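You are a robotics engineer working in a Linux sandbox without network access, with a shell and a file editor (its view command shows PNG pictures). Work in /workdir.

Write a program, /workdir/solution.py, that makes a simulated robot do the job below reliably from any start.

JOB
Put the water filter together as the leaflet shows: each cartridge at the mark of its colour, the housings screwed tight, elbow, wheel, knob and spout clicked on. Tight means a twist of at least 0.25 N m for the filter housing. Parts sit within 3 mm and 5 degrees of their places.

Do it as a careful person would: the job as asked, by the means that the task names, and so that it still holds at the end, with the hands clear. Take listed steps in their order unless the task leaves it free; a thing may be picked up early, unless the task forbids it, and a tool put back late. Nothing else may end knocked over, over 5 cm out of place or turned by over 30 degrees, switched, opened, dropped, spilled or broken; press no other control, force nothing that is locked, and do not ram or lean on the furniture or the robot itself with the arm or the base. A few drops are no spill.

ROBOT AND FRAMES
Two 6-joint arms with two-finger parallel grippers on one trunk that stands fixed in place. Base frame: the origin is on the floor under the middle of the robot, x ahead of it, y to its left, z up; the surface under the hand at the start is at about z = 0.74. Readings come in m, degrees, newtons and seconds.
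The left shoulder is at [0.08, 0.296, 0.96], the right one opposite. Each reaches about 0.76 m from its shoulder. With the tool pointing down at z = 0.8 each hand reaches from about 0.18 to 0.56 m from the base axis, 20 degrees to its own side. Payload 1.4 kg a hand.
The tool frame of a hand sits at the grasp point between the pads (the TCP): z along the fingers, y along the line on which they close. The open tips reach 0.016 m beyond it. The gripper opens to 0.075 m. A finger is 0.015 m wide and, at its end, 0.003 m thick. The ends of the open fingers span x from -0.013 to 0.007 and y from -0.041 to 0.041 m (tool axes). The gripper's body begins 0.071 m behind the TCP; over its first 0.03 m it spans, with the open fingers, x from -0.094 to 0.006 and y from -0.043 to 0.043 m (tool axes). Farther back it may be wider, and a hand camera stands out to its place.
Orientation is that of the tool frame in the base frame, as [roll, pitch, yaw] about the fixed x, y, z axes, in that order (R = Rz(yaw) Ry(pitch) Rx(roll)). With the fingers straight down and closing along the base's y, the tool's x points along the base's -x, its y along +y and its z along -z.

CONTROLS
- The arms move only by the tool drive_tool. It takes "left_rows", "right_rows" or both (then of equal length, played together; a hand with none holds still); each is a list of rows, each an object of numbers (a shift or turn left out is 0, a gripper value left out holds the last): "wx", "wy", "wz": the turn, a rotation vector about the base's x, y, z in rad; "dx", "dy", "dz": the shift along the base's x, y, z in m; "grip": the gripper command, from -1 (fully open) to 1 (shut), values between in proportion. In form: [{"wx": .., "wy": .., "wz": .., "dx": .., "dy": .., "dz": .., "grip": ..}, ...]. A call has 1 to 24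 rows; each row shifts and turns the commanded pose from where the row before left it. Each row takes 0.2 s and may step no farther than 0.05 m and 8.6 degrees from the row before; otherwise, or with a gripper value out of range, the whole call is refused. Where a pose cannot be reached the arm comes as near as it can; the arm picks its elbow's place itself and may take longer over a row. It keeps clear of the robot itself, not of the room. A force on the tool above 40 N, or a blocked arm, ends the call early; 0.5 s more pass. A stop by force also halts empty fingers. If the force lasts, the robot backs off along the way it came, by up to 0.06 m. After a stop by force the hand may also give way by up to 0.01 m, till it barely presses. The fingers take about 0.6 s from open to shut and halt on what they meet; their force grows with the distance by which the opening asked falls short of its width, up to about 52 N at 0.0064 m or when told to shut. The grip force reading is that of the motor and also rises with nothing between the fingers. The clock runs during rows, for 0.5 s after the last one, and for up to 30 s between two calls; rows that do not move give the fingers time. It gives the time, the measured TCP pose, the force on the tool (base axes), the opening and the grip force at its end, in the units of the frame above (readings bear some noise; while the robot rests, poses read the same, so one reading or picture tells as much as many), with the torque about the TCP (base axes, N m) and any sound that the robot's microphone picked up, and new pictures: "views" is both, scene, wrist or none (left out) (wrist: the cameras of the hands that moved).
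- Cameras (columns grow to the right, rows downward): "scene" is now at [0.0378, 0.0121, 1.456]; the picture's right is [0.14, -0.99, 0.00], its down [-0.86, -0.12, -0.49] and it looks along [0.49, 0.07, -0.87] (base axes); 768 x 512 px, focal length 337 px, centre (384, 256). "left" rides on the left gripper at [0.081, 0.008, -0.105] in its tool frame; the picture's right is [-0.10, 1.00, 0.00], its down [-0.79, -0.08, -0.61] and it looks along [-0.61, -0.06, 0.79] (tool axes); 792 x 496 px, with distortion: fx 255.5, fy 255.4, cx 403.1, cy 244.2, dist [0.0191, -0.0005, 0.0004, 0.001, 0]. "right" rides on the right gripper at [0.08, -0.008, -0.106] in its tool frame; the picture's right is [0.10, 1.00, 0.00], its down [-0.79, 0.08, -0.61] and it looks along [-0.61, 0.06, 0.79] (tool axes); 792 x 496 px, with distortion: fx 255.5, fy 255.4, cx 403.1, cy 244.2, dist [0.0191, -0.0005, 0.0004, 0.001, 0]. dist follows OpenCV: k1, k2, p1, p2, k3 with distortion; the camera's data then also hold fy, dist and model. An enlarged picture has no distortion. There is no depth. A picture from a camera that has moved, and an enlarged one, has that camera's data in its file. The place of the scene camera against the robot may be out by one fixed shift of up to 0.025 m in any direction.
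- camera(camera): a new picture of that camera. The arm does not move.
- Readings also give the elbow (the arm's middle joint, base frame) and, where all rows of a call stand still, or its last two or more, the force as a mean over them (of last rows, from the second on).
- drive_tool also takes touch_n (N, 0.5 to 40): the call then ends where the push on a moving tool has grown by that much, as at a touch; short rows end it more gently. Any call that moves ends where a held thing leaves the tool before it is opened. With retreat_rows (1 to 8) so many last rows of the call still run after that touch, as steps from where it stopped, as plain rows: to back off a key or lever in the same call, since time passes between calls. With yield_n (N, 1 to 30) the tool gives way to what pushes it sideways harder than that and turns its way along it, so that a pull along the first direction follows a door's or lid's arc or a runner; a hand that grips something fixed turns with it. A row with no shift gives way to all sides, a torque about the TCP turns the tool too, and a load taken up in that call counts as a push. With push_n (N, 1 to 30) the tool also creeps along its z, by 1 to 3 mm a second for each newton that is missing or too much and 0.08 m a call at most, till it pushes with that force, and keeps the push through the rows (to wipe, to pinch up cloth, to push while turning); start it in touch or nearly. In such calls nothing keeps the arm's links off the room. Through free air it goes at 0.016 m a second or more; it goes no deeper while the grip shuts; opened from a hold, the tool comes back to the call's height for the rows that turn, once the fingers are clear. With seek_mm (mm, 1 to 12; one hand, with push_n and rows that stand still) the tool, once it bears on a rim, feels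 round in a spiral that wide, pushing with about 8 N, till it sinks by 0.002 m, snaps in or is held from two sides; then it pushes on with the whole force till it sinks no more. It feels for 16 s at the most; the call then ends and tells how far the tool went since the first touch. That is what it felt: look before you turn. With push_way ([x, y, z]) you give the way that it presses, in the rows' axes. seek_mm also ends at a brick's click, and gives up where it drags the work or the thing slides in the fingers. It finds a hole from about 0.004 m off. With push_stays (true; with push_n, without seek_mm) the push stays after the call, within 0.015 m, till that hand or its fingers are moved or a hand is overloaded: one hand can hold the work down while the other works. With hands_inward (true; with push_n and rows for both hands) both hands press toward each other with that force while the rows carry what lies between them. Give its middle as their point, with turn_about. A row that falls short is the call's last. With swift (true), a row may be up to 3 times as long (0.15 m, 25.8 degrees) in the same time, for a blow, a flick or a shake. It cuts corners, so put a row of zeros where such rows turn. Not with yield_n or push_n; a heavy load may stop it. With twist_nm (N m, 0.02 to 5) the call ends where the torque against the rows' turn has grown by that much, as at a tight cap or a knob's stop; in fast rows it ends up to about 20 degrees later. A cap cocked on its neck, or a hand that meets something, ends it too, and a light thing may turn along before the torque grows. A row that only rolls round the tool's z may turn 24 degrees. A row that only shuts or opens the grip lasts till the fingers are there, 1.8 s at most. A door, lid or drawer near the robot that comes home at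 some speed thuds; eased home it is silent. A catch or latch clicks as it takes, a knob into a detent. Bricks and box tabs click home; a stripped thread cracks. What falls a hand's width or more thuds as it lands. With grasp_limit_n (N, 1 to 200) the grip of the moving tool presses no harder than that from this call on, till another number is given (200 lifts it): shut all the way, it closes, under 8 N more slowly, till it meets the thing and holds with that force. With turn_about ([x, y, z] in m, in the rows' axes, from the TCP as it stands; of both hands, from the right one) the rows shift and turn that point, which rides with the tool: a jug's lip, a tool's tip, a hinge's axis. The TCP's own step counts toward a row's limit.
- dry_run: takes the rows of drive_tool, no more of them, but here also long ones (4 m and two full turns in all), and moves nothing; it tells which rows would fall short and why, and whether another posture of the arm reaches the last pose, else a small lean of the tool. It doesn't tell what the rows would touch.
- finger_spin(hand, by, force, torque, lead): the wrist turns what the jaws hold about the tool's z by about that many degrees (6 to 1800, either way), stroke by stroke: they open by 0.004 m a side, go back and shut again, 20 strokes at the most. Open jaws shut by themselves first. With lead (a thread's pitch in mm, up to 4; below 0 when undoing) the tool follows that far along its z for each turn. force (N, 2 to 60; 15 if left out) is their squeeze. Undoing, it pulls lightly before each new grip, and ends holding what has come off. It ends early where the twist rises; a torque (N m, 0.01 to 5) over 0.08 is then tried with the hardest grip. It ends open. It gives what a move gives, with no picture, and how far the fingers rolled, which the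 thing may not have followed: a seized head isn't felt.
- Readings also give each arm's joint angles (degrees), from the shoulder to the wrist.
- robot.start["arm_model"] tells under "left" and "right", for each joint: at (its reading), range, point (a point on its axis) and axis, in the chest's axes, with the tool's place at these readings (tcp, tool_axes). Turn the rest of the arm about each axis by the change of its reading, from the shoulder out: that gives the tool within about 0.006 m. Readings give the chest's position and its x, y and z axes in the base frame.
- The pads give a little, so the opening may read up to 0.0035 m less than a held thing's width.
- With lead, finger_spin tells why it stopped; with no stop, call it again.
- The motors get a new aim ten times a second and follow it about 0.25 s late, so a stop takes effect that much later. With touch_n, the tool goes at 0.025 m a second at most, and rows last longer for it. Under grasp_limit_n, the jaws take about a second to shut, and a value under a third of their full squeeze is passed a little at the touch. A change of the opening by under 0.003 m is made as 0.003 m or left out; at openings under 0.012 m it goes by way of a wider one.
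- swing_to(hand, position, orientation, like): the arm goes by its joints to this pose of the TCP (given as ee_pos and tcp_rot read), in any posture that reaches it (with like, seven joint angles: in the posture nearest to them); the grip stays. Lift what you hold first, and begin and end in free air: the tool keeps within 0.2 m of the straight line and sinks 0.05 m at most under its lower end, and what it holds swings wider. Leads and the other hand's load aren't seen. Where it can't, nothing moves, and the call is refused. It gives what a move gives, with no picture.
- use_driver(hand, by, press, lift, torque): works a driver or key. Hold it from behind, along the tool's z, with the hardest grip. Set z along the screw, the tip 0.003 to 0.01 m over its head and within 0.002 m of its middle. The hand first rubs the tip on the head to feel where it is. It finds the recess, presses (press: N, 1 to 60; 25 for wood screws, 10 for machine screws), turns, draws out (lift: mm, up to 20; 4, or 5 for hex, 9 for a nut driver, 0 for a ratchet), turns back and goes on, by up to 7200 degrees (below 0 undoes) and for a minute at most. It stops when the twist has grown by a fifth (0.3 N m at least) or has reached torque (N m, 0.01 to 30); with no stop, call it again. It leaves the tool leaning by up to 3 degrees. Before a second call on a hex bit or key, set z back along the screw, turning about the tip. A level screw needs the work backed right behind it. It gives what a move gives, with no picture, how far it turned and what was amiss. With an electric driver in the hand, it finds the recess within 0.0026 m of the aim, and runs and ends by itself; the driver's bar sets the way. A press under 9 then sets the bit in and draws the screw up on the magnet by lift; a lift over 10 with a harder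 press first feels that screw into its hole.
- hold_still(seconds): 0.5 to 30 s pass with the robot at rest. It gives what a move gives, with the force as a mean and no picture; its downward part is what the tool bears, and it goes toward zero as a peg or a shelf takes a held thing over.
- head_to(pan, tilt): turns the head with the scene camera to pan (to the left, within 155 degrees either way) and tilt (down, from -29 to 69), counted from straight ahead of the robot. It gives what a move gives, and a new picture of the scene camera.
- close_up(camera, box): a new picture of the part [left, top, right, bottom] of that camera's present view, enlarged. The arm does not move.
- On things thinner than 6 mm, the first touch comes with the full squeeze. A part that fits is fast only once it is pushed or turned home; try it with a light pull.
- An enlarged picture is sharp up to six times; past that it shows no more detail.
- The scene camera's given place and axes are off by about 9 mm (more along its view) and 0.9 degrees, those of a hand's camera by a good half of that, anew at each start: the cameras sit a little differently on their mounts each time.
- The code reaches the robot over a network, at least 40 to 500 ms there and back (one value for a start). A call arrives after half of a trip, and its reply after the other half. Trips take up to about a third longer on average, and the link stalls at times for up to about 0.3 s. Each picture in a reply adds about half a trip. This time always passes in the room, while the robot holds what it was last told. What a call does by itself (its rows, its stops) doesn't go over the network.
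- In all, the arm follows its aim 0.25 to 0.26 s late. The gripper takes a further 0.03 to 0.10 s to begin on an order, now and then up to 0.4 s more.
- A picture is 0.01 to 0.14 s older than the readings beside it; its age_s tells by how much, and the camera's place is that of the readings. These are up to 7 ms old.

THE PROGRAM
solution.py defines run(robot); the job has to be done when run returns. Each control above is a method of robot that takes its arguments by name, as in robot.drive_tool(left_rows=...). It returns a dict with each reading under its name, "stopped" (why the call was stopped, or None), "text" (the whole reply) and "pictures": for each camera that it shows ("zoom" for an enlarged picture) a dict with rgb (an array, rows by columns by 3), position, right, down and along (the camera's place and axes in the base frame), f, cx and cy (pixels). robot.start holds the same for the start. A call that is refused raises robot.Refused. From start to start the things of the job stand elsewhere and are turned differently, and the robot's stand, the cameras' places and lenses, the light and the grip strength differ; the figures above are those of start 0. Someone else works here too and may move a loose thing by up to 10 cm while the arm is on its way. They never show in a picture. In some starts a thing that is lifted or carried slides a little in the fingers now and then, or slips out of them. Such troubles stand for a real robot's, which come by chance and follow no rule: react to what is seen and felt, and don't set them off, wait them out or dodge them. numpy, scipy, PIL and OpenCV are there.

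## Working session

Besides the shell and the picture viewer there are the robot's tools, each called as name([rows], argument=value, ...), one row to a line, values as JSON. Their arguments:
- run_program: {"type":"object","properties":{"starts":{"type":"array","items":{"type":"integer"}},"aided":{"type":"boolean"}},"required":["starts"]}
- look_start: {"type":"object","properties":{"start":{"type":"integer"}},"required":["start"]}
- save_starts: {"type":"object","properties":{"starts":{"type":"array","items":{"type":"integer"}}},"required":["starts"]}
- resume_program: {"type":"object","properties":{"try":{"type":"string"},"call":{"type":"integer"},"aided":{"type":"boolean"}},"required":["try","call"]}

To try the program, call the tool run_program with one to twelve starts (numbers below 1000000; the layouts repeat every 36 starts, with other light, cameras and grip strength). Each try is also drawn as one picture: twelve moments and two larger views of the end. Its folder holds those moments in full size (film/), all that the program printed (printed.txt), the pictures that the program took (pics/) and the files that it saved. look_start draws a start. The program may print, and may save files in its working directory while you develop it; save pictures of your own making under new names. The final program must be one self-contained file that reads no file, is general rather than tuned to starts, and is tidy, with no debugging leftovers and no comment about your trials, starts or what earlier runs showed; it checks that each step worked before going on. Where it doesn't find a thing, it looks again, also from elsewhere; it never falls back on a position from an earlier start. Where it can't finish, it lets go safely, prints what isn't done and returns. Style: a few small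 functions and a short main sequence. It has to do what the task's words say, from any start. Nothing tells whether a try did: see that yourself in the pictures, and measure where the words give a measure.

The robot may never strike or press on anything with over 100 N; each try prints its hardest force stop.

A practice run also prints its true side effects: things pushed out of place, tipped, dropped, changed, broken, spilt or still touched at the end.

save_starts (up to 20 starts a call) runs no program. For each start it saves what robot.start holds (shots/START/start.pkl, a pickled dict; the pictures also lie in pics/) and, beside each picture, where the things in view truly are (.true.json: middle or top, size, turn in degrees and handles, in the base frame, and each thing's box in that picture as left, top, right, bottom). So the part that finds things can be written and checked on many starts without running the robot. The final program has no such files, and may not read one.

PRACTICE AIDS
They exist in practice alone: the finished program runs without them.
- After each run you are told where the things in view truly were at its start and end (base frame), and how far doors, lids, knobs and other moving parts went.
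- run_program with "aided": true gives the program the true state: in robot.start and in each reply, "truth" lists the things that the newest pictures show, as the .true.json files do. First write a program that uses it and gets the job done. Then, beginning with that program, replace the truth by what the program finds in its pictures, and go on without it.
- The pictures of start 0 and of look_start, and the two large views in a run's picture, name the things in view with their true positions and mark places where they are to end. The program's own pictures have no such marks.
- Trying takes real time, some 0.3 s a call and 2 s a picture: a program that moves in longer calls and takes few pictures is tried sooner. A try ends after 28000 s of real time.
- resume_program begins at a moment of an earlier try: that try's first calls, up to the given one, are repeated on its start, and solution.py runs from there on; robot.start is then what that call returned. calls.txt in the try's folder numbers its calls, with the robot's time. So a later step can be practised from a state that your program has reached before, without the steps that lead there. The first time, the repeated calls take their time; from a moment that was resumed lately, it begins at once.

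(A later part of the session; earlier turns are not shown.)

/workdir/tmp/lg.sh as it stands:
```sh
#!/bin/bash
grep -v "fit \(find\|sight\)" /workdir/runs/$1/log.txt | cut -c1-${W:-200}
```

run_program(starts=[449,437,435,453,433,485,473,440], aided=true)

```text
start 449: the program ran to its end; ended at 827 s after 498 calls; force stops 0; side effects: none; picture: runs/039_start449/film.png
truly, at the start (base frame, m): filter base middle [0.63, -0.011, 0.769], turned -81.0 degrees; sealing ring middle [0.444, 0.073, 0.756], turned -100.0 degrees; sediment cartridge middle [0.634, 0.27, 0.785], turned -59.0 degrees; sealing ring middle [0.428, -0.016, 0.756], turned -100.0 degrees; carbon cartridge middle [0.713, 0.322, 0.785], turned -177.0 degrees; sealing ring middle [0.412, -0.105, 0.756], turned -100.0 degrees; mineral cartridge middle [0.416, 0.316, 0.785], turned 138.0 degrees; filter housing middle [0.466, -0.293, 0.768], turned 100.0 degrees; filter housing middle [0.398, -0.443, 0.768], turned -67.0 degrees; filter housing middle [0.67, -0.472, 0.768], turned 48.0 degrees; inlet elbow middle [0.544, 0.326, 0.749], turned 108.0 degrees; month wheel middle [0.433, 0.195, 0.746], turned -147.0 degrees; flow knob middle [0.362, -0.3, 0.751], turned -29.0 degrees; swan neck spout middle [0.676, -0.339, 0.829], turned 26.0 degrees; seal rest middle [0.428, -0.016, 0.747], turned -100.0 degrees
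truly, at the end (base frame, m): filter base middle [0.631, -0.01, 0.769], turned -80.0 degrees; sealing ring middle [0.444, 0.073, 0.756], turned -100.0 degrees; sediment cartridge middle [0.634, 0.27, 0.785], turned -59.0 degrees; sealing ring middle [0.428, -0.016, 0.756], turned -100.0 degrees; carbon cartridge middle [0.713, 0.322, 0.785], turned -177.0 degrees; sealing ring middle [0.412, -0.105, 0.756], turned -100.0 degrees; mineral cartridge middle [0.416, 0.316, 0.785], turned 138.0 degrees; filter housing middle [0.466, -0.293, 0.768], turned 100.0 degrees; filter housing middle [0.398, -0.443, 0.768], turned -67.0 degrees; filter housing middle [0.67, -0.472, 0.768], turned 48.0 degrees; inlet elbow middle [0.582, 0.24, 0.749], turned 120.0 degrees; month wheel middle [0.433, 0.195, 0.746], turned -147.0 degrees; flow knob middle [0.362, -0.3, 0.751], turned -29.0 degrees; swan neck spout middle [0.649, -0.167, 0.86], turned -84.0 degrees
Stopped: the elbow is out of reach.
False True TRUE {'elbow': (-160.0, 90), 'spout': (-4.0, 0)} setbacks 7

start 437: the program ran to its end; ended at 774 s after 489 calls; force stops 0; side effects: none; picture: runs/039_start437/film.png
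truly, at the start (base frame, m): filter base middle [0.591, -0.002, 0.769], turned -75.0 degrees; sealing ring middle [0.407, 0.125, 0.756], turned -92.0 degrees; sediment cartridge middle [0.698, 0.33, 0.785], turned -166.0 degrees; sealing ring middle [0.404, 0.035, 0.756], turned -92.0 degrees; carbon cartridge middle [0.688, 0.443, 0.785], turned -141.0 degrees; sealing ring middle [0.4, -0.055, 0.756], turned -92.0 degrees; mineral cartridge middle [0.478, 0.399, 0.785], turned -86.0 degrees; filter housing middle [0.542, -0.295, 0.8], turned -87.0 degrees; filter housing middle [0.38, -0.418, 0.768], turned -161.0 degrees; filter housing middle [0.51, -0.431, 0.768], turned -70.0 degrees; inlet elbow middle [0.65, 0.269, 0.749], turned -35.0 degrees; month wheel middle [0.436, 0.317, 0.746], turned 10.0 degrees; flow knob middle [0.397, -0.254, 0.751], turned -50.0 degrees; swan neck spout middle [0.646, -0.32, 0.829], turned -36.0 degrees; seal rest middle [0.404, 0.035, 0.747], turned -92.0 degrees; spout block middle [0.671, -0.286, 0.757], turned -126.0 degrees
truly, at the end (base frame, m): filter base middle [0.591, -0.002, 0.769], turned -76.0 degrees; sealing ring middle [0.407, 0.125, 0.756], turned -92.0 degrees; sediment cartridge middle [0.698, 0.33, 0.785], turned -166.0 degrees; sealing ring middle [0.404, 0.035, 0.756], turned -92.0 degrees; carbon cartridge middle [0.688, 0.443, 0.785], turned -141.0 degrees; sealing ring middle [0.4, -0.055, 0.756], turned -92.0 degrees; mineral cartridge middle [0.478, 0.399, 0.785], turned -86.0 degrees; filter housing middle [0.542, -0.295, 0.8], turned -87.0 degrees; filter housing middle [0.38, -0.418, 0.768], turned -161.0 degrees; filter housing middle [0.51, -0.431, 0.768], turned -70.0 degrees; inlet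 elbow middle [0.574, 0.177, 0.792], turned -75.0 degrees; month wheel middle [0.436, 0.317, 0.746], turned 10.0 degrees; flow knob middle [0.397, -0.254, 0.751], turned -50.0 degrees; swan neck spout middle [0.624, -0.16, 0.86], turned -74.0 degrees
True True TRUE {'elbow': (1.0, 0), 'spout': (2.0, 0)} setbacks 0

start 435: the program ran to its end; ended at 1064 s after 542 calls; force stops 0; side effects: none; picture: runs/039_start435/film.png
truly, at the start (base frame, m): filter base middle [0.534, -0.054, 0.769], turned -90.0 degrees; sealing ring middle [0.321, 0.057, 0.756], turned -102.0 degrees; sediment cartridge middle [0.398, 0.162, 0.785], turned -159.0 degrees; sealing ring middle [0.303, -0.031, 0.756], turned -102.0 degrees; carbon cartridge middle [0.658, 0.319, 0.785], turned 18.0 degrees; sealing ring middle [0.285, -0.119, 0.756], turned -102.0 degrees; mineral cartridge middle [0.434, 0.369, 0.785], turned 78.0 degrees; filter housing middle [0.475, -0.373, 0.768], turned 94.0 degrees; filter housing middle [0.256, -0.481, 0.768], turned 69.0 degrees; filter housing middle [0.5, -0.515, 0.768], turned -9.0 degrees; inlet elbow middle [0.435, 0.301, 0.749], turned 80.0 degrees; month wheel middle [0.381, 0.269, 0.746], turned -148.0 degrees; flow knob middle [0.314, -0.235, 0.751], turned -50.0 degrees; swan neck spout middle [0.617, -0.413, 0.829], turned 25.0 degrees; seal rest middle [0.303, -0.031, 0.747], turned -102.0 degrees; spout block middle [0.599, -0.374, 0.757], turned -65.0 degrees
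truly, at the end (base frame, m): filter base middle [0.533, -0.054, 0.769], turned -90.0 degrees; sealing ring middle [0.321, 0.057, 0.756], turned -102.0 degrees; sediment cartridge middle [0.398, 0.162, 0.785], turned -159.0 degrees; sealing ring middle [0.303, -0.031, 0.756], turned -102.0 degrees; carbon cartridge middle [0.658, 0.319, 0.785], turned 18.0 degrees; sealing ring middle [0.285, -0.119, 0.756], turned -102.0 degrees; mineral cartridge middle [0.434, 0.369, 0.785], turned 78.0 degrees; filter housing middle [0.475, -0.373, 0.768], turned 94.0 degrees; filter housing middle [0.256, -0.481, 0.768], turned 69.0 degrees; filter housing middle [0.5, -0.515, 0.768], turned -9.0 degrees; inlet elbow middle [0.562, 0.123, 0.792], turned -90.0 degrees; month wheel middle [0.381, 0.269, 0.746], turned -148.0 degrees; flow knob middle [0.314, -0.235, 0.751], turned -50.0 degrees; swan neck spout middle [0.525, -0.214, 0.86], turned -91.0 degrees
True True TRUE {'elbow': (0.0, 0), 'spout': (-1.0, 0)} setbacks 0

start 453: the program ran to its end; ended at 782 s after 537 calls; force stops 0; side effects: none; picture: runs/039_start453/film.png
truly, at the start (base frame, m): filter base middle [0.545, 0.16, 0.769], turned -94.0 degrees; sealing ring middle [0.335, 0.26, 0.756], turned -65.0 degrees; sediment cartridge middle [0.586, 0.437, 0.785], turned 86.0 degrees; sealing ring middle [0.373, 0.179, 0.756], turned -65.0 degrees; carbon cartridge middle [0.673, 0.531, 0.785], turned -65.0 degrees; sealing ring middle [0.412, 0.098, 0.756], turned -65.0 degrees; mineral cartridge middle [0.356, 0.51, 0.785], turned -88.0 degrees; filter housing middle [0.345, -0.084, 0.768], turned -69.0 degrees; filter housing middle [0.276, -0.226, 0.768], turned -140.0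 degrees; filter housing middle [0.542, -0.329, 0.768], turned -63.0 degrees; inlet elbow middle [0.517, 0.497, 0.749], turned -59.0 degrees; month wheel middle [0.388, 0.366, 0.746], turned 3.0 degrees; flow knob middle [0.265, -0.103, 0.751], turned 89.0 degrees; swan neck spout middle [0.497, -0.156, 0.829], turned -17.0 degrees; seal rest middle [0.373, 0.179, 0.747], turned -65.0 degrees; spout block middle [0.509, -0.115, 0.757], turned -107.0 degrees
truly, at the end (base frame, m): filter base middle [0.544, 0.16, 0.769], turned -94.0 degrees; sealing ring middle [0.335, 0.26, 0.756], turned -65.0 degrees; sediment cartridge middle [0.586, 0.437, 0.785], turned 86.0 degrees; sealing ring middle [0.373, 0.179, 0.756], turned -65.0 degrees; carbon cartridge middle [0.673, 0.531, 0.785], turned -65.0 degrees; sealing ring middle [0.412, 0.098, 0.756], turned -65.0 degrees; mineral cartridge middle [0.356, 0.51, 0.785], turned -88.0 degrees; filter housing middle [0.345, -0.084, 0.768], turned -69.0 degrees; filter housing middle [0.276, -0.226, 0.768], turned -140.0 degrees; filter housing middle [0.542, -0.329, 0.768], turned -63.0 degrees; inlet elbow middle [0.583, 0.335, 0.792], turned -93.0 degrees; month wheel middle [0.388, 0.366, 0.746], turned 3.0 degrees; flow knob middle [0.265, -0.103, 0.751], turned 89.0 degrees; swan neck spout middle [0.52, 0.004, 0.863], turned -94.0 degrees
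True True TRUE {'elbow': (1.0, 0), 'spout': (0.0, 6)} setbacks 2

start 433: the program ran to its end; ended at 853 s after 508 calls; force stops 0; side effects: none; picture: runs/039_start433/film.png
truly, at the start (base frame, m): filter base middle [0.595, 0.123, 0.769], turned 99.0 degrees; sealing ring middle [0.423, 0.207, 0.756], turned -94.0 degrees; sediment cartridge middle [0.402, 0.329, 0.785], turned 64.0 degrees; sealing ring middle [0.417, 0.117, 0.756], turned -94.0 degrees; carbon cartridge middle [0.606, 0.408, 0.785], turned -69.0 degrees; sealing ring middle [0.411, 0.027, 0.756], turned -94.0 degrees; mineral cartridge middle [0.359, 0.534, 0.785], turned 111.0 degrees; filter housing middle [0.419, -0.092, 0.768], turned -11.0 degrees; filter housing middle [0.314, -0.239, 0.768], turned 95.0 degrees; filter housing middle [0.465, -0.211, 0.768], turned 91.0 degrees; inlet elbow middle [0.357, 0.401, 0.749], turned 28.0 degrees; month wheel middle [0.319, 0.3, 0.746], turned -91.0 degrees; flow knob middle [0.319, 0.057, 0.751], turned 145.0 degrees; swan neck spout middle [0.586, -0.245, 0.829], turned 9.0 degrees; seal rest middle [0.417, 0.117, 0.747], turned -94.0 degrees; spout block middle [0.58, -0.204, 0.757], turned -81.0 degrees
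truly, at the end (base frame, m): filter base middle [0.595, 0.123, 0.769], turned 99.0 degrees; sealing ring middle [0.423, 0.207, 0.756], turned -94.0 degrees; sediment cartridge middle [0.402, 0.329, 0.785], turned 64.0 degrees; sealing ring middle [0.417, 0.117, 0.756], turned -94.0 degrees; carbon cartridge middle [0.606, 0.408, 0.785], turned -69.0 degrees; sealing ring middle [0.411, 0.027, 0.756], turned -94.0 degrees; mineral cartridge middle [0.359, 0.534, 0.785], turned 111.0 degrees; filter housing middle [0.419, -0.092, 0.768], turned -11.0 degrees; filter housing middle [0.314, -0.239, 0.768], turned 95.0 degrees; filter housing middle [0.465, -0.211, 0.768], turned 91.0 degrees; inlet elbow middle [0.596, -0.056, 0.792], turned 99.0 degrees; month wheel middle [0.319, 0.3, 0.746], turned -91.0 degrees; flow knob middle [0.319, 0.057, 0.751], turned 145.0 degrees; swan neck spout middle [0.577, 0.282, 0.86], turned 99.0 degrees
True True TRUE {'elbow': (0.0, 0), 'spout': (0.0, 0)} setbacks 0

start 485: the program ran to its end; ended at 986 s after 549 calls; force stops 0; side effects: none; picture: runs/039_start485/film.png
truly, at the start (base frame, m): filter base middle [0.63, -0.011, 0.769], turned -81.0 degrees; sealing ring middle [0.444, 0.073, 0.756], turned -100.0 degrees; sediment cartridge middle [0.634, 0.27, 0.785], turned -59.0 degrees; sealing ring middle [0.428, -0.016, 0.756], turned -100.0 degrees; carbon cartridge middle [0.713, 0.322, 0.785], turned -177.0 degrees; sealing ring middle [0.412, -0.105, 0.756], turned -100.0 degrees; mineral cartridge middle [0.416, 0.316, 0.785], turned 138.0 degrees; filter housing middle [0.466, -0.293, 0.768], turned 100.0 degrees; filter housing middle [0.398, -0.443, 0.768], turned -67.0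 degrees; filter housing middle [0.67, -0.472, 0.768], turned 48.0 degrees; inlet elbow middle [0.544, 0.326, 0.749], turned 108.0 degrees; month wheel middle [0.433, 0.195, 0.746], turned -147.0 degrees; flow knob middle [0.362, -0.3, 0.751], turned -29.0 degrees; swan neck spout middle [0.676, -0.339, 0.829], turned 26.0 degrees; seal rest middle [0.428, -0.016, 0.747], turned -100.0 degrees; spout block middle [0.658, -0.301, 0.757], turned -64.0 degrees
truly, at the end (base frame, m): filter base middle [0.63, -0.012, 0.769], turned -81.0 degrees; sealing ring middle [0.444, 0.073, 0.756], turned -100.0 degrees; sediment cartridge middle [0.634, 0.27, 0.785], turned -59.0 degrees; sealing ring middle [0.428, -0.016, 0.756], turned -100.0 degrees; carbon cartridge middle [0.713, 0.322, 0.785], turned -177.0 degrees; sealing ring middle [0.412, -0.105, 0.756], turned -100.0 degrees; mineral cartridge middle [0.416, 0.316, 0.785], turned 138.0 degrees; filter housing middle [0.466, -0.293, 0.768], turned 100.0 degrees; filter housing middle [0.398, -0.443, 0.768], turned -67.0 degrees; filter housing middle [0.67, -0.472, 0.768], turned 48.0 degrees; inlet elbow middle [0.63, 0.168, 0.792], turned -81.0 degrees; month wheel middle [0.433, 0.195, 0.746], turned -147.0 degrees; flow knob middle [0.362, -0.3, 0.751], turned -29.0 degrees; swan neck spout middle [0.648, -0.171, 0.86], turned -81.0 degrees
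True True TRUE {'elbow': (0.0, 0), 'spout': (0.0, 0)} setbacks 0

start 473: the program ran to its end; ended at 1025 s after 549 calls; force stops 0; side effects: none; picture: runs/039_start473/film.png
truly, at the start (base frame, m): filter base middle [0.591, -0.002, 0.769], turned -75.0 degrees; sealing ring middle [0.407, 0.125, 0.756], turned -92.0 degrees; sediment cartridge middle [0.698, 0.33, 0.785], turned -166.0 degrees; sealing ring middle [0.404, 0.035, 0.756], turned -92.0 degrees; carbon cartridge middle [0.688, 0.443, 0.785], turned -141.0 degrees; sealing ring middle [0.4, -0.055, 0.756], turned -92.0 degrees; mineral cartridge middle [0.478, 0.399, 0.785], turned -86.0 degrees; filter housing middle [0.542, -0.295, 0.8], turned -87.0 degrees; filter housing middle [0.38, -0.418, 0.768], turned -161.0 degrees; filter housing middle [0.51, -0.431, 0.768], turned -70.0 degrees; inlet elbow middle [0.65, 0.269, 0.749], turned -35.0 degrees; month wheel middle [0.436, 0.317, 0.746], turned 10.0 degrees; flow knob middle [0.397, -0.254, 0.751], turned -50.0 degrees; swan neck spout middle [0.646, -0.32, 0.829], turned -36.0 degrees; seal rest middle [0.404, 0.035, 0.747], turned -92.0 degrees
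truly, at the end (base frame, m): filter base middle [0.591, -0.001, 0.769], turned -75.0 degrees; sealing ring middle [0.407, 0.125, 0.756], turned -92.0 degrees; sediment cartridge middle [0.698, 0.33, 0.785], turned -166.0 degrees; sealing ring middle [0.404, 0.035, 0.756], turned -92.0 degrees; carbon cartridge middle [0.688, 0.443, 0.785], turned -141.0 degrees; sealing ring middle [0.4, -0.055, 0.756], turned -92.0 degrees; mineral cartridge middle [0.478, 0.399, 0.785], turned -86.0 degrees; filter housing middle [0.542, -0.295, 0.8], turned -87.0 degrees; filter housing middle [0.38, -0.418, 0.768], turned -161.0 degrees; filter housing middle [0.51, -0.431, 0.768], turned -70.0 degrees; inlet elbow middle [0.574, 0.177, 0.792], turned -76.0 degrees; month wheel middle [0.436, 0.317, 0.746], turned 10.0 degrees; flow knob middle [0.397, -0.254, 0.751], turned -50.0 degrees; swan neck spout middle [0.624, -0.157, 0.86], turned -77.0 degrees
True True TRUE {'elbow': (-1.0, 0), 'spout': (-2.0, 0)} setbacks 0

start 440: the program ran to its end; ended at 816 s after 529 calls; force stops 0; side effects: none; picture: runs/039_start440/film.png
truly, at the start (base frame, m): filter base middle [0.454, 0.112, 0.769], turned -91.0 degrees; sealing ring middle [0.288, 0.146, 0.756], turned -87.0 degrees; sediment cartridge middle [0.528, 0.389, 0.785], turned 20.0 degrees; sealing ring middle [0.293, 0.056, 0.756], turned -87.0 degrees; carbon cartridge middle [0.51, 0.452, 0.785], turned -101.0 degrees; sealing ring middle [0.299, -0.034, 0.756], turned -87.0 degrees; mineral cartridge middle [0.337, 0.492, 0.785], turned -54.0 degrees; filter housing middle [0.33, -0.175, 0.768], turned -80.0 degrees; filter housing middle [0.343, -0.363, 0.768], turned -125.0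 degrees; filter housing middle [0.503, -0.213, 0.768], turned 103.0 degrees; inlet elbow middle [0.4, 0.496, 0.749], turned -6.0 degrees; month wheel middle [0.304, 0.308, 0.746], turned -1.0 degrees; flow knob middle [0.26, -0.175, 0.751], turned 91.0 degrees; swan neck spout middle [0.626, -0.181, 0.829], turned -33.0 degrees; seal rest middle [0.293, 0.056, 0.747], turned -87.0 degrees; spout block middle [0.649, -0.146, 0.757], turned -123.0 degrees
truly, at the end (base frame, m): filter base middle [0.454, 0.112, 0.769], turned -91.0 degrees; sealing ring middle [0.288, 0.146, 0.756], turned -87.0 degrees; sediment cartridge middle [0.528, 0.389, 0.785], turned 20.0 degrees; sealing ring middle [0.293, 0.056, 0.756], turned -87.0 degrees; carbon cartridge middle [0.51, 0.452, 0.785], turned -101.0 degrees; sealing ring middle [0.299, -0.034, 0.756], turned -87.0 degrees; mineral cartridge middle [0.337, 0.492, 0.785], turned -54.0 degrees; filter housing middle [0.33, -0.175, 0.768], turned -80.0 degrees; filter housing middle [0.343, -0.363, 0.768], turned -125.0 degrees; filter housing middle [0.503, -0.213, 0.768], turned 103.0 degrees; inlet elbow middle [0.485, 0.288, 0.792], turned -91.0 degrees; month wheel middle [0.304, 0.308, 0.746], turned -1.0 degrees; flow knob middle [0.26, -0.175, 0.751], turned 91.0 degrees; swan neck spout middle [0.443, -0.048, 0.86], turned -91.0 degrees
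True True TRUE {'elbow': (0.0, 0), 'spout': (0.0, 0)} setbacks 0
```

```bash
cd /workdir; for s in 453; do echo "=========== $s"; W=190 tmp/lg.sh 039_start$s | awk '/STEP 12/,0' | awk '/ASKEW/,0' | grep -v "fit strayed" | cut -c1-190; done
```

```text
=========== 453
[405 586s] ASKEW 3.8695970029508233 TRUE {'elbow': (1.0, 0), 'spout': (4.0, 0)}
[408 586s] shifted spout block [-5.25  3.26 -0.72]
[429 621s]   fit look_at_base base share 0.93 n 143 at [526.75 176.65 740.01] step [0.   0.01 0.  ] [0. 0. 0.] sd [0.3 0.2 0.1]
[430 621s]   fit look_at_base base share 0.00 n 0 at [526.75 176.65 740.01] step [ 0. -0.  0.] [ 0.  0. -0.] sd [1.3 1.3 1.3]
[431 621s] match_turn best 0.0 [(0.81, 147, -0.4, 0.38), (0.68, 140, 0.1, 0.85), (0.87, 136, -0.2, 0.37), (0.89, 138, -0.3, 0.22)] TRUE {'elbow': (1.0, 0), 'spout': (4.0, 0)}
[431 621s] sight spout True 3.6058016480915014 TRUE {'elbow': (1.0, 0), 'spout': (4.0, 0)}
[431 621s] press grip right h96 l68 [ 0.  0. 54.]
[435 640s]   fit look spout share 0.85 n 155 at [549.18  15.56 774.96] step [ 0.02  0.15 -0.04] [-0.75 -0.41 -0.74] sd [0.7  2.79 0.51]
[437 643s]   fit look spout share 0.78 n 125 at [549.26  15.44 775.21] step [ 0.08 -0.12  0.24] [-0.15  0.14  0.81] sd [0.47 1.37 0.3 ]
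[440 647s]   !! drive_tool None {'heard': 'pop'}
[440 647s] gripped spout 17.0 err [1.72 0.13 1.03]
[441 648s] loosen 1 off [-0.62  0.84  3.61] tilt [ 0.31 -0.23  2.47] F [-1.2 -0.8 -2.2] M [-0.07 -0.01  0.02] w 17.0
[442 649s] loosen 2 off [-1.86 -0.85  5.48] tilt [0.22 0.08 1.23] F [ 4.9 -1.7 -0.2] M [-0.11  0.   -0.01] w 17.0
[443 650s] loosen 3 off [-0.72  1.32  5.88] tilt [ 0.02 -0.26 -0.64] F [ 3.5 -0.1 -1.8] M [0.02 0.12 0.03] w 17.0
[444 652s] loosen 4 off [-2.15 -1.43  5.8 ] tilt [-0.24  0.45 -1.33] F [ 7.5 -0.1 -2.8] M [-0.07 -0.04  0.06] w 17.0
[445 653s] loosen 5 off [2.1  3.14 5.48] tilt [ 0.29  0.02 -4.04] F [-4.1 -1.8 -1.4] M [-0.05  0.07  0.02] w 17.0
[446 655s] loosen 6 off [-2.48 -2.49  6.18] tilt [ 0.01  0.23 -4.06] F [ 4.  -2.5  0.7] M [-0.12 -0.12  0.02] w 17.0
[447 657s] loosen 7 off [2.87 4.   6.11] tilt [ 0.29 -0.15 -7.03] F [-1.  -0.4 -1.9] M [-0.02  0.14  0.04] w 17.0
[448 659s] loosen 8 off [-3.25 -2.91  6.68] tilt [-0.16  0.65 -6.7 ] F [ 3.4 -3.1 -0.9] M [-0.16 -0.14 -0.02] w 17.0
[448 659s] SETBACK Setback('the spout does not come loose') ['persist', 'mount', 'plug', 'take_again', 'loosen']
[482 700s]   fit look_at_base base share 0.92 n 145 at [526.38 176.54 740.02] step [-0.7  -0.16  0.  ] [ 0.    0.   -0.12] sd [0.31 0.19 0.1 ]
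[483 700s]   fit look_at_base base share 0.00 n 0 at [526.38 176.54 740.02] step [ 0. -0.  0.] [-0.  0.  0.] sd [1.3 1.3 1.3]
[484 700s] match_turn best -6.0 [(0.69, 111, -5.8, 0.37), (0.74, 107, -5.8, 1.3), (0.72, 132, -5.5, 0.28), (0.89, 156, -5.9, 0.18)] TRUE {'elbow': (1.0, 0), 'spout': (-12.0, 3)}
[484 700s] sight spout True -12.468232054478083 TRUE {'elbow': (1.0, 0), 'spout': (-12.0, 3)}
[484 700s] press grip right h50 l72 [ 0.  0. 88.]
[488 717s]   fit look spout share 0.74 n 189 at [546.18  16.6  775.06] step [-2.28  1.35  0.06] [-1.41 -2.32  0.31] sd [1.6  2.41 0.46]
[490 720s]   fit look spout share 0.76 n 141 at [547.67  15.7  776.1 ] step [ 1.49 -0.9   1.04] [-0.3  -0.61  0.06] sd [0.82 1.16 0.37]
[492 723s] gripped spout 8.0 err [-0.06  0.17  0.31]
[493 724s] loosen 1 off [0.93 1.77 3.68] tilt [  3.67  -1.09 -11.33] F [-3.4 -1.4 -1.3] M [-0.08  0.14 -0.02] w 8.0
[494 725s] loosen 2 off [-2.28 -0.6   4.26] tilt [ 3.63 -0.96 -9.45] F [-2.5 -2.  -1.1] M [-0.11  0.05 -0.07] w 8.0
[495 726s] loosen 3 off [1.85 3.07 5.16] tilt [ 3.17 -1.18 -8.6 ] F [-2.1 -0.3  0.4] M [-0.1   0.25 -0.05] w 8.0
[496 727s] loosen 4 off [-3.56 -0.88  6.1 ] tilt [ 4.09 -1.48 -5.84] F [ 3.6 -0.8 -2.9] M [-0.17  0.08 -0.03] w 8.0
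[497 729s] loosen 5 off [2.29 4.61 6.78] tilt [ 3.62 -1.37 -5.92] F [-4.3 -0.8 -0.8] M [ 0.    0.19 -0.02] w 8.0
[498 730s] loosen 6 off [-6.12 -0.65  7.63] tilt [ 3.9  -1.29 -2.39] F [ 3.5 -2.4 -2.3] M [-0.29  0.05 -0.14] w 8.0
[499 732s] loosen 7 off [1.04 5.64 8.8 ] tilt [ 3.61 -1.05 -3.15] F [-7.2  0.3 -2.2] M [0.08 0.21 0.06] w 8.0
[500 734s] loosen 8 off [-7.58 -1.5   9.13] tilt [ 4.78 -1.22  1.63] F [ 1.2 -3.3  0. ] M [-0.22 -0.21 -0.1 ] w 8.0
[500 734s] SETBACK Setback('the spout does not come loose') ['persist', 'mount', 'plug', 'take_again', 'loosen']
[534 774s]   fit look_at_base base share 0.90 n 138 at [526.31 176.56 740.  ] step [-0.16  0.01 -0.  ] [ 0.    0.   -0.03] sd [0.31 0.2  0.1 ]
[535 774s]   fit look_at_base base share 0.00 n 0 at [526.31 176.56 740.  ] step [0. 0. 0.] [-0.  0. -0.] sd [1.3 1.3 1.3]
[536 774s] match_turn best 2.0 [(0.55, 130, 1.8, 0.24), (0.62, 50, 2.4, 0.83), (0.67, 132, -0.6, 0.33), (0.72, 119, 0.7, 0.25)] TRUE {'elbow': (1.0, 0), 'spout': (0.0, 6)}
[536 774s] sight spout True 2.343223755564139 TRUE {'elbow': (1.0, 0), 'spout': (0.0, 6)}
[537 774s] END True 2.343223755564139 TRUE {'elbow': (1.0, 0), 'spout': (0.0, 6)}
[537 774s] cpu 135.565041499
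```

```bash
cd /workdir && for s in 449 437 435 433 485 473 440; do echo "=========== $s"; W=190 tmp/lg.sh 039_start$s | grep -E "ASKEW|loose|END|STEP|SETBACK|heard|sight |elbow seen|set straight" | sed -e "s/TRUE {'elbow': /T /; s/'spout': //; s/\([0-9]\.[0-9]\)[0-9]\{5,\}/\1/" | awk '/ASKEW/,/END/' | cut -c1-130; done
```

```text
=========== 449
[402 625s] ASKEW -7.5 T (-159.0, 90), (-7.0, 0)}
[430 667s] sight spout True -7.8 T (-159.0, 90), (-7.0, 0)}
[440 695s]   !! drive_tool None {'heard': 'pop'}
[440 695s] loosen 1 off [0.4  1.57 7.68] tilt [-0.45 -0.23 -6.03] F [-3.5 -1.6 -1.4] M [-0.06  0.09 -0.01] w 7.9
[441 696s] loose off [0.29 0.23 1.29] tilt [-0.78 -0.26 -6.17] F [-1.1 -0.6 -0.3] M [ 0.02 -0.04  0.  ] w 7.9
[457 729s] sight spout True -6.7 T (-159.0, 90), (-6.0, 1)}
[458 739s] set straight -0.5 T (-159.0, 90), (1.0, 0)}
[470 767s] sight spout True 0.5 T (-159.0, 90), (1.0, 0)}
[471 777s] set straight -0.0 T (-159.0, 90), (0.0, 0)}
[481 788s]   !! drive_tool None {'heard': 'snap'}
[497 819s] sight spout True -2.8 T (-160.0, 90), (-4.0, 0)}
[498 819s] END True -2.8 T (-160.0, 90), (-4.0, 0)}
=========== 437
[218 293s] ASKEW 5.7 T (5.0, 0), (39.0, 4)}
[242 321s] loosen 1 off [1.53 0.14 0.87] tilt [-0.18 -0.26  4.91] F [-6.5 -0.7 -2.6] M [ 0.06 -0.38  0.46] w 17.9
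[243 322s] loosen 2 off [ 1.32 -0.04  0.97] tilt [-0.41  0.12  3.93] F [-4.9 -0.6 -2.3] M [ 0.08 -0.3   0.54] w 17.9
[244 323s]   !! drive_tool None {'heard': 'pop'}
[244 323s] loosen 3 off [2.26 0.41 5.89] tilt [-0.03 -0.15  1.46] F [-3.5 -0.2  0.7] M [ 0.07 -0.06  0.05] w 17.9
[245 324s] loose off [ 2.04 -1.24  2.56] tilt [-0.12  0.14  1.59] F [-5.1 -0.3  0.6] M [-0.04 -0.06 -0.05] w 17.9
[249 324s] elbow seen 4.0 T (4.0, 0), (39.0, 4)}
[250 327s] set straight 0.2 T (0.0, 0), (39.0, 4)}
[251 327s] elbow seen 0.3 T (0.0, 0), (39.0, 4)}
[252 329s] set straight 0.2 T (0.0, 1), (39.0, 4)}
[257 334s]   !! drive_tool None {'heard': 'snap'}
[272 359s] sight elbow True 0.3 T (0.0, 0), (39.0, 4)}
[273 359s] END True 0.3 T (0.0, 0), (39.0, 4)}
[415 629s] ASKEW 3.7 T (0.0, 0), (3.0, 0)}
[442 669s] sight spout True 3.5 T (0.0, 0), (3.0, 0)}
[454 698s] loosen 1 off [-0.2  -0.2   1.67] tilt [-0.03 -1.03  1.21] F [-3.7 -2.7 -3.1] M [ 0.04 -0.04  0.14] w 8.0
[455 699s]   !! drive_tool None {'heard': 'pop'}
[455 699s] loosen 2 off [-1.28 -0.7   1.86] tilt [-0.17 -1.2  -0.54] F [ 3.2 -3.6  0.3] M [-0.17  0.04  0.1 ] w 8.0
[456 700s]   !! drive_tool None {'heard': 'snap'}
[456 700s] loose off [ 0.66 -1.08  0.53] tilt [-0.33 -1.58 -0.72] F [-0.8 -2.3  1. ] M [ 0.26  0.03 -0.05] w 8.0
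[471 727s] sight spout True -0.0 T (0.0, 0), (1.0, 0)}
[472 736s] set straight -0.2 T (0.0, 0), (1.0, 0)}
[488 765s] sight spout True 1.7 T (1.0, 0), (2.0, 0)}
[489 765s] END True 1.7 T (1.0, 0), (2.0, 0)}
=========== 435
[213 341s] ASKEW -5.8 T (-6.0, 0), (115.0, 4)}
[238 377s] loosen 1 off [2.05 2.38 3.15] tilt [ 0.52  0.84 -5.12] F [ 4.3  0.7 -2.3] M [ 0.13  0.08 -0.32] w 17.7
[239 378s]   !! drive_tool None {'heard': 'pop'}
[239 378s] loosen 2 off [2.49 2.39 4.31] tilt [ 0.03  0.58 -3.27] F [-1.4  0.7 -1.1] M [0.03 0.01 0.  ] w 17.7
[240 380s] loose off [1.72 1.94 4.62] tilt [-0.06  0.78 -3.22] F [-2.9  1.3  0.4] M [-0.01 -0.01 -0.01] w 17.7
[244 380s] elbow seen -4.8 T (-5.0, 1), (115.0, 4)}
[245 384s] set straight -0.1 T (0.0, 1), (115.0, 4)}
[246 384s] elbow seen -0.2 T (0.0, 1), (115.0, 4)}
[247 386s] set straight -0.2 T (0.0, 1), (115.0, 4)}
[254 394s]   !! drive_tool None {'heard': 'snap'}
[270 427s] sight elbow True 0.3 T (0.0, 0), (115.0, 4)}
[271 427s] END True 0.3 T (0.0, 0), (115.0, 4)}
[452 854s] ASKEW -6.4 T (0.0, 0), (-7.0, 0)}
[476 893s] sight spout True -5.8 T (0.0, 0), (-7.0, 0)}
[485 920s] loosen 1 off [-0.88  2.83  0.37] tilt [ 3.33 -0.08 -6.45] F [-1.4  0.7 -2.5] M [ 0.19  0.34 -0.06] w 17.1
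[486 922s]   !! drive_tool None {'heard': 'pop'}
[486 922s] loosen 2 off [0.01 3.36 4.59] tilt [ 3.99 -0.1  -4.44] F [-5.7  0.1 -0.6] M [-0.08  0.1  -0.05] w 16.8
[487 923s] loose off [0.17 2.17 1.71] tilt [ 3.64 -0.36 -4.21] F [ 0.2 -0.6 -0.5] M [-0.05  0.02 -0.03] w 16.8
[502 955s] sight spout True -3.7 T (0.0, 0), (-4.0, 2)}
[503 966s] set straight -0.0 T (0.0, 0), (0.0, 1)}
[516 998s] sight spout True 0.2 T (0.0, 0), (0.0, 1)}
[517 1008s] set straight 0.2 T (0.0, 0), (0.0, 1)}
[524 1016s]   !! drive_tool None {'heard': 'snap'}
[541 1054s] sight spout True -1.1 T (0.0, 0), (-1.0, 0)}
[542 1054s] END True -1.1 T (0.0, 0), (-1.0, 0)}
=========== 433
[220 324s] ASKEW -6.0 T (-6.0, 0), (-90.0, 4)}
[244 355s] loosen 1 off [-1.97 -0.15  2.02] tilt [ 0.42 -0.11 -6.17] F [ 1.9  3.2 -1.2] M [-0.06 -0.14 -0.27] w 32.2
[245 356s]   !! drive_tool None {'heard': 'pop'}
[245 356s] loosen 2 off [-1.76 -0.65  3.39] tilt [ 0.48  0.4  -3.98] F [-0.8 -0.3  0.3] M [-0.04  0.11 -0.06] w 32.2
[246 357s] loose off [-0.47  0.52  3.34] tilt [ 0.78  0.55 -3.92] F [1.5 0.6 0. ] M [0.01 0.02 0.03] w 32.2
[250 357s] elbow seen -3.8 T (-4.0, 1), (-90.0, 4)}
[251 360s] set straight -0.2 T (0.0, 1), (-90.0, 4)}
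[252 360s] elbow seen -0.1 T (0.0, 1), (-90.0, 4)}
[253 361s] set straight -0.1 T (0.0, 1), (-90.0, 4)}
[261 370s]   !! drive_tool None {'heard': 'snap'}
[276 397s] sight elbow True -0.1 T (0.0, 0), (-90.0, 4)}
[277 397s] END True -0.1 T (0.0, 0), (-90.0, 4)}
[419 672s] ASKEW -6.4 T (0.0, 0), (-6.0, 0)}
[445 710s] sight spout True -5.5 T (0.0, 0), (-6.0, 0)}
[453 734s]   !! drive_tool None {'heard': 'pop'}
[453 734s] loosen 1 off [-1.42 -1.47  2.9 ] tilt [-1.56 -0.16 -5.27] F [-2.4  1.9 -0.9] M [ 0.04  0.14 -0.03] w 16.7
[454 736s] loose off [ 0.8 -0.1  2.4] tilt [-1.38 -0.3  -5.31] F [ 1.   0.1 -0.7] M [-0.03 -0.01  0.01] w 16.7
[469 765s] sight spout True -5.5 T (0.0, 0), (-6.0, 0)}
[470 774s] set straight -0.2 T (0.0, 0), (0.0, 1)}
[483 804s] sight spout True 0.0 T (0.0, 0), (0.0, 1)}
[484 812s] set straight 0.0 T (0.0, 0), (0.0, 1)}
[493 822s]   !! drive_tool None {'heard': 'snap'}
[507 845s] sight spout True -0.2 T (0.0, 0), (0.0, 0)}
[508 845s] END True -0.2 T (0.0, 0), (0.0, 0)}
=========== 485
[215 326s] ASKEW -7.3 T (-6.0, 0), (107.0, 4)}
[241 360s]   !! drive_tool None {'heard': 'pop'}
[241 360s] loosen 1 off [-0.97  1.17  3.7 ] tilt [ 1.1  -0.02 -5.4 ] F [-6.1  2.3 -0.1] M [-0.03 -0.01 -0.06] w 32.3
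[242 362s] loose off [-2.23 -0.01  1.8 ] tilt [ 0.88 -0.07 -5.48] F [-2.2 -0.3 -0.6] M [-0.06 -0.08  0.02] w 32.3
[246 362s] elbow seen -6.1 T (-5.0, 0), (107.0, 4)}
[247 366s] set straight -0.2 T (1.0, 1), (107.0, 4)}
[248 366s] elbow seen 0.2 T (1.0, 1), (107.0, 4)}
[249 367s] set straight 0.2 T (1.0, 1), (107.0, 4)}
[257 376s]   !! drive_tool None {'heard': 'snap'}
[273 407s] sight elbow True 0.1 T (1.0, 0), (107.0, 4)}
[274 407s] END True 0.1 T (1.0, 0), (107.0, 4)}
[455 786s] ASKEW -5.4 T (1.0, 0), (-5.0, 0)}
[482 828s] sight spout True -5.2 T (1.0, 0), (-5.0, 0)}
[494 858s] loosen 1 off [ 2.39 -1.37  3.49] tilt [-0.7  -1.77 -7.49] F [-2.1 -0.8 -4.3] M [ 0.01 -0.29 -0.04] w 7.8
[495 859s] loosen 2 off [ 1.72 -2.13  2.87] tilt [-1.09 -1.99 -6.32] F [ 0.2 -1.5 -1.7] M [-0.06 -0.15 -0.06] w 7.8
[496 860s]   !! drive_tool None {'heard': 'pop'}
[496 860s] loosen 3 off [ 5.99 -0.07  9.84] tilt [-1.03 -1.63 -5.56] F [-3.4  0.  -1.6] M [-0.13  0.15  0.  ] w 7.8
[497 862s] loose off [ 2.22 -1.06  3.09] tilt [-1.35 -2.17 -5.94] F [-0.4 -0.1  0.3] M [0.01 0.02 0.  ] w 7.8
[513 892s] sight spout True -5.5 T (1.0, 0), (-5.0, 1)}
[514 903s] set straight -0.7 T (1.0, 0), (0.0, 1)}
[527 932s] sight spout True -0.3 T (1.0, 0), (0.0, 1)}
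[528 942s] set straight -0.6 T (1.0, 0), (0.0, 1)}
[532 947s]   !! drive_tool None {'heard': 'snap'}
[548 977s] sight spout True -0.0 T (0.0, 0), (0.0, 0)}
[549 977s] END True -0.0 T (0.0, 0), (0.0, 0)}
=========== 473
[217 340s] ASKEW -6.0 T (-7.0, 0), (39.0, 4)}
[242 377s] loosen 1 off [ 3.25 -0.76  1.54] tilt [ 0.46  0.02 -5.4 ] F [ 8.7  1.5 -2.2] M [-0.05  0.46 -0.54] w 17.7
[243 378s]   !! drive_tool None {'heard': 'pop'}
[243 378s] loosen 2 off [ 3.86 -0.03  8.96] tilt [ 0.4  -0.38 -3.26] F [ 4.2  0.9 -0.8] M [ 0.03  0.01 -0.05] w 17.7
[244 379s] loose off [ 2.18 -0.56  2.39] tilt [ 0.62 -0.28 -3.24] F [-1.1  0.3 -0.1] M [-0.06  0.   -0.01] w 17.7
[248 379s] elbow seen -3.9 T (-5.0, 1), (39.0, 4)}
[249 383s] set straight -0.1 T (-2.0, 1), (39.0, 4)}
[250 383s] elbow seen -0.1 T (-2.0, 1), (39.0, 4)}
[251 385s] set straight -0.1 T (-2.0, 1), (39.0, 4)}
[255 390s]   !! drive_tool None {'heard': 'snap'}
[270 418s] sight elbow True -0.1 T (-1.0, 0), (39.0, 4)}
[271 418s] END True -0.1 T (-1.0, 0), (39.0, 4)}
[450 810s] ASKEW -9.4 T (-1.0, 0), (-9.0, 0)}
[475 848s] sight spout True -9.3 T (-1.0, 0), (-9.0, 0)}
[485 876s]   !! drive_tool None {'heard': 'pop'}
[486 877s]   !! drive_tool None {'heard': 'snap'}
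[498 900s] sight spout True -0.4 T (-1.0, 0), (0.0, 0)}
[510 931s]   !! drive_tool None {'heard': 'pop'}
[510 931s] loosen 1 off [2.14 0.29 8.05] tilt [-0.72 -2.41  1.12] F [-3.2 -0.9 -1.4] M [-0.15  0.08 -0.01] w 7.9
[511 933s] loose off [ 2.44 -1.2   2.59] tilt [-1.01 -2.81  0.72] F [ 6.3  0.4 -0.8] M [-0.02  0.09 -0.04] w 7.9
[527 965s] sight spout True 1.9 T (-1.0, 0), (1.0, 0)}
[528 976s] set straight 0.2 T (-1.0, 0), (-1.0, 2)}
[533 983s]   !! drive_tool None {'heard': 'snap'}
[548 1016s] sight spout True -2.1 T (-1.0, 0), (-2.0, 0)}
[549 1016s] END True -2.1 T (-1.0, 0), (-2.0, 0)}
=========== 440
[189 241s] ASKEW 5.9 T (6.0, 0), (58.0, 4)}
[212 261s]   !! drive_tool None {'heard': 'pop'}
[212 261s] loosen 1 off [ 0.64 -0.16  4.29] tilt [-0.26  0.07  4.9 ] F [-2.1 -0.8  0.7] M [-0.02  0.03  0.02] w 32.2
[213 262s] loose off [ 1.5  -0.68  2.62] tilt [-0.16 -0.02  4.9 ] F [ 3.7 -0.4 -0.3] M [0.   0.03 0.  ] w 32.2
[217 262s] elbow seen 4.4 T (4.0, 0), (58.0, 4)}
[218 264s] set straight 0.3 T (0.0, 0), (58.0, 4)}
[219 264s] elbow seen 0.0 T (0.0, 0), (58.0, 4)}
[220 265s] set straight 0.2 T (0.0, 1), (58.0, 4)}
[226 270s]   !! drive_tool None {'heard': 'snap'}
[242 296s] sight elbow True 1.5 T (1.0, 0), (58.0, 4)}
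[243 296s] END True 1.5 T (1.0, 0), (58.0, 4)}
[437 644s] ASKEW 4.5 T (1.0, 0), (4.0, 0)}
[462 677s] sight spout True 4.6 T (1.0, 0), (4.0, 0)}
[474 702s]   !! drive_tool None {'heard': 'pop'}
[474 702s] loosen 1 off [-3.   -1.26  7.32] tilt [-0.33  0.06  4.44] F [ 3.4  0.6 -1.7] M [-0.09 -0.01  0.06] w 16.8
[475 703s] loose off [-1.54 -0.77  6.56] tilt [-0.26 -0.23  4.55] F [ 0.6  0.3 -1.6] M [ 0.06 -0.02 -0.05] w 16.8
[490 726s] sight spout True 4.0 T (0.0, 0), (4.0, 1)}
[491 734s] set straight 0.0 T (0.0, 0), (0.0, 0)}
[504 762s] sight spout True -0.0 T (0.0, 0), (0.0, 0)}
[505 769s] set straight -0.0 T (0.0, 0), (0.0, 0)}
[512 775s]   !! drive_tool None {'heard': 'snap'}
[528 809s] sight spout True -1.1 T (0.0, 0), (0.0, 0)}
[529 809s] END True -1.1 T (0.0, 0), (0.0, 0)}
```

```bash
cd /workdir && for d in runs/03[0-7]_*; do awk -v d=$d '/=== STEP/{st=$5" "$6" "$7} /heard/{ if ($0 !~ /: .snap.}/) print d, st, $0}' $d/log.txt; done | cut -c1-170 | head -70
```

```text
runs/030_start217 9 elbow  [917 1448s]   !! drive_tool None {'heard': 'pop'}
runs/030_start222 9 elbow  [901 1197s]   !! drive_tool None {'heard': 'pop'}
runs/031_start261 9 elbow  [230 315s]   !! drive_tool None {'heard': 'pop'}
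runs/032_start237 12 spout  [1773 2504s]   !! drive_tool None {'heard': 'pop'}
runs/034_start239 12 spout  [1154 1922s]   !! drive_tool None {'heard': 'pop'}
runs/034_start244 12 spout  [1213 1682s]   !! drive_tool None {'heard': 'pop'}
runs/034_start246 12 spout  [1196 1592s]   !! drive_tool None {'heard': 'pop'}
runs/036_start332 12 spout  [1074 2000s]   !! drive_tool None {'heard': 'pop'}
runs/036_start345 9 elbow  [968 1428s]   !! drive_tool None {'heard': 'pop'}
runs/036_start359 12 spout  [1336 2228s]   !! drive_tool None {'heard': 'pop'}
runs/037_start360 12 spout  [1192 2012s]   !! drive_tool None {'heard': 'pop'}
runs/037_start360 12 spout  [1195 2017s]   !! drive_tool None {'heard': 'pop'}
runs/037_start360 12 spout  [1199 2023s]   !! drive_tool None {'heard': 'pop'}
runs/037_start364 12 spout  [1273 1732s]   !! drive_tool None {'heard': 'pop'}
runs/037_start366 9 elbow  [991 1511s]   !! drive_tool None {'heard': 'pop'}
```

```bash
cd /workdir && W=190 tmp/lg.sh 039_start449 | awk '/STEP 9/,/STEP 12/' | grep -v "fit strayed" | head -30; cat tmp/t18.py
```

```text
[83 130s] === STEP 9 elbow
[99 130s] take elbow left h108 l0 [ 0.  0. 17.]
[102 152s]   fit look elbow share 0.73 n 141 at [511.53 342.6  749.24] step [-0.83 -3.24 -0.17] [-0.01  0.    2.65] sd [0.13 0.26 0.85]
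[104 154s]   fit look elbow share 0.00 n 141 at [511.65 342.75 749.26] step [0.13 0.15 0.03] [ 0. -0. -0.] sd [0.38 0.55 0.91]
[104 154s] SETBACK Setback('the elbow is not where it was') ['persist', 'mount', 'plug', 'fetch', 'pick', 'take', 'approach', 'look']
[126 163s] gone ['elbow'] ['elbow'] []
[130 178s] SETBACK Setback('the elbow is out of reach') ['persist', 'mount', 'plug', 'fetch', 'take', 'take']
[149 178s] SETBACK Setback('the elbow is out of reach') ['persist', 'mount', 'plug', 'fetch', 'take', 'take']
[168 178s] SETBACK Setback('the elbow is out of reach') ['persist', 'mount', 'plug', 'fetch', 'take', 'take']
[187 178s] SETBACK Setback('the elbow is out of reach') ['persist', 'mount', 'plug', 'fetch', 'take', 'take']
[206 178s] SETBACK Setback('the elbow is out of reach') ['persist', 'mount', 'plug', 'fetch', 'take', 'take']
[225 178s] SETBACK Setback('the elbow is out of reach') ['persist', 'mount', 'plug', 'fetch', 'take', 'take']
[228 178s] === STEP 12 spout
exec(open('/workdir/tmp/dev.py').read())
only=os.environ.get('ONLY','')
for n in map(int,sys.argv[1:]):
    cell=truthcell(n);out=[];t0=time.time()
    flip=cell.base.X[1,0]>0;necks=[shift(x,0,DECK) for x in NECKS];o=necks[::-1] if flip else necks
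    S=[(r,raised(s,.0215),4) for r,s in zip(cell.rings,necks)]+[(c,s,24) for c,s in list(zip(cell.cartridges,necks))[::1 if flip else -1]]+[(h,raised(s,.012),80) for h,s in zip(cell.housings,o)]
    S+=[(cell.elbow,shift(-170,28,DECK)@pose(rz(math.pi)),14),(cell.wheel,shift(-170,-28,DECK),8),(cell.knob,shift(160,-28,DECK),12),(cell.spout,shift(160,30,DECK)@pose(rz(-math.pi/2)),22)]
    for th,seat,rise in S:
        if th.local is None: continue
        txt=th.kind.name[:5]+':';t1=time.time()
        if not only or th.kind.name[:5] in only:
          p=Plan(th,seat,rise*MM+0.012)
          try:
            for k in range(5):
                arm,way,T=p.take();txt+=f' {arm.name[0]} '+desc(T)
                th.put(T@inv(way.T));th.carrier=arm;th.local=inv(T)@th.local;arm.held=th;arm.way=way
                final,X=p.bring(arm);txt+='>'+desc(X@inv(th.local))
                arm.held=None;th.put(X)
                if final:break
            if th.kind is HOUSING:
                arm,way,a=stroke(th,CAP_GRIPS,-120*DEG);txt+=' S %s %s %.0f'%(arm.name[0],desc(th.X@way.T),a/DEG)
            elif not th.kind.round:
                A=swivels(th,seat);yaw=bearing((inv(cell.base.X@seat)@th.X)[:3,0]);left=-min(A,key=lambda a:abs(wrap(a-yaw))+0.01*abs(a))
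                while abs(left)>0.1:
                    arm,way,a=stroke(th,SWIVEL_GRIPS,left);txt+=' S %s %s @%.0f %.0f'%(arm.name[0],desc(th.X@way.T),way.at[0]/MM,a/DEG);left-=a;th.put(th.X@pose(rz(a)))
                if th.kind is SPOUT:
                    arm,way=best_hold(th,th.kind.grips);txt+=' P %s %s @%.0f'%(arm.name[0],desc(th.X@way.T),way.at[2]/MM)
                    arm=min(cell.arms, key=lambda arm: norm(FOOT[arm.name] - th.middle));txt+=' L%d'%len(lookouts(arm,apply(th.X,SPOUT.corners),3,cell.chance))
          except Setback as e: txt+=' FAIL '+str(e)[:18]
          out.append(txt+' %.0fs'%(time.time()-t1))
        th.put(cell.base.X@seat@(shift(0,0,-8) if th.kind is HOUSING else shift(0,0,-21.5) if th.kind is RING else np.eye(4)),cell.base)
    print(n,cell.base.X[:2,3],'%.0f'%(bearing(cell.base.X[:3,0])/DEG),' | '.join(out),flush=True)
import resource;print("peak MB",resource.getrusage(resource.RUSAGE_SELF).ru_maxrss//1024)
```

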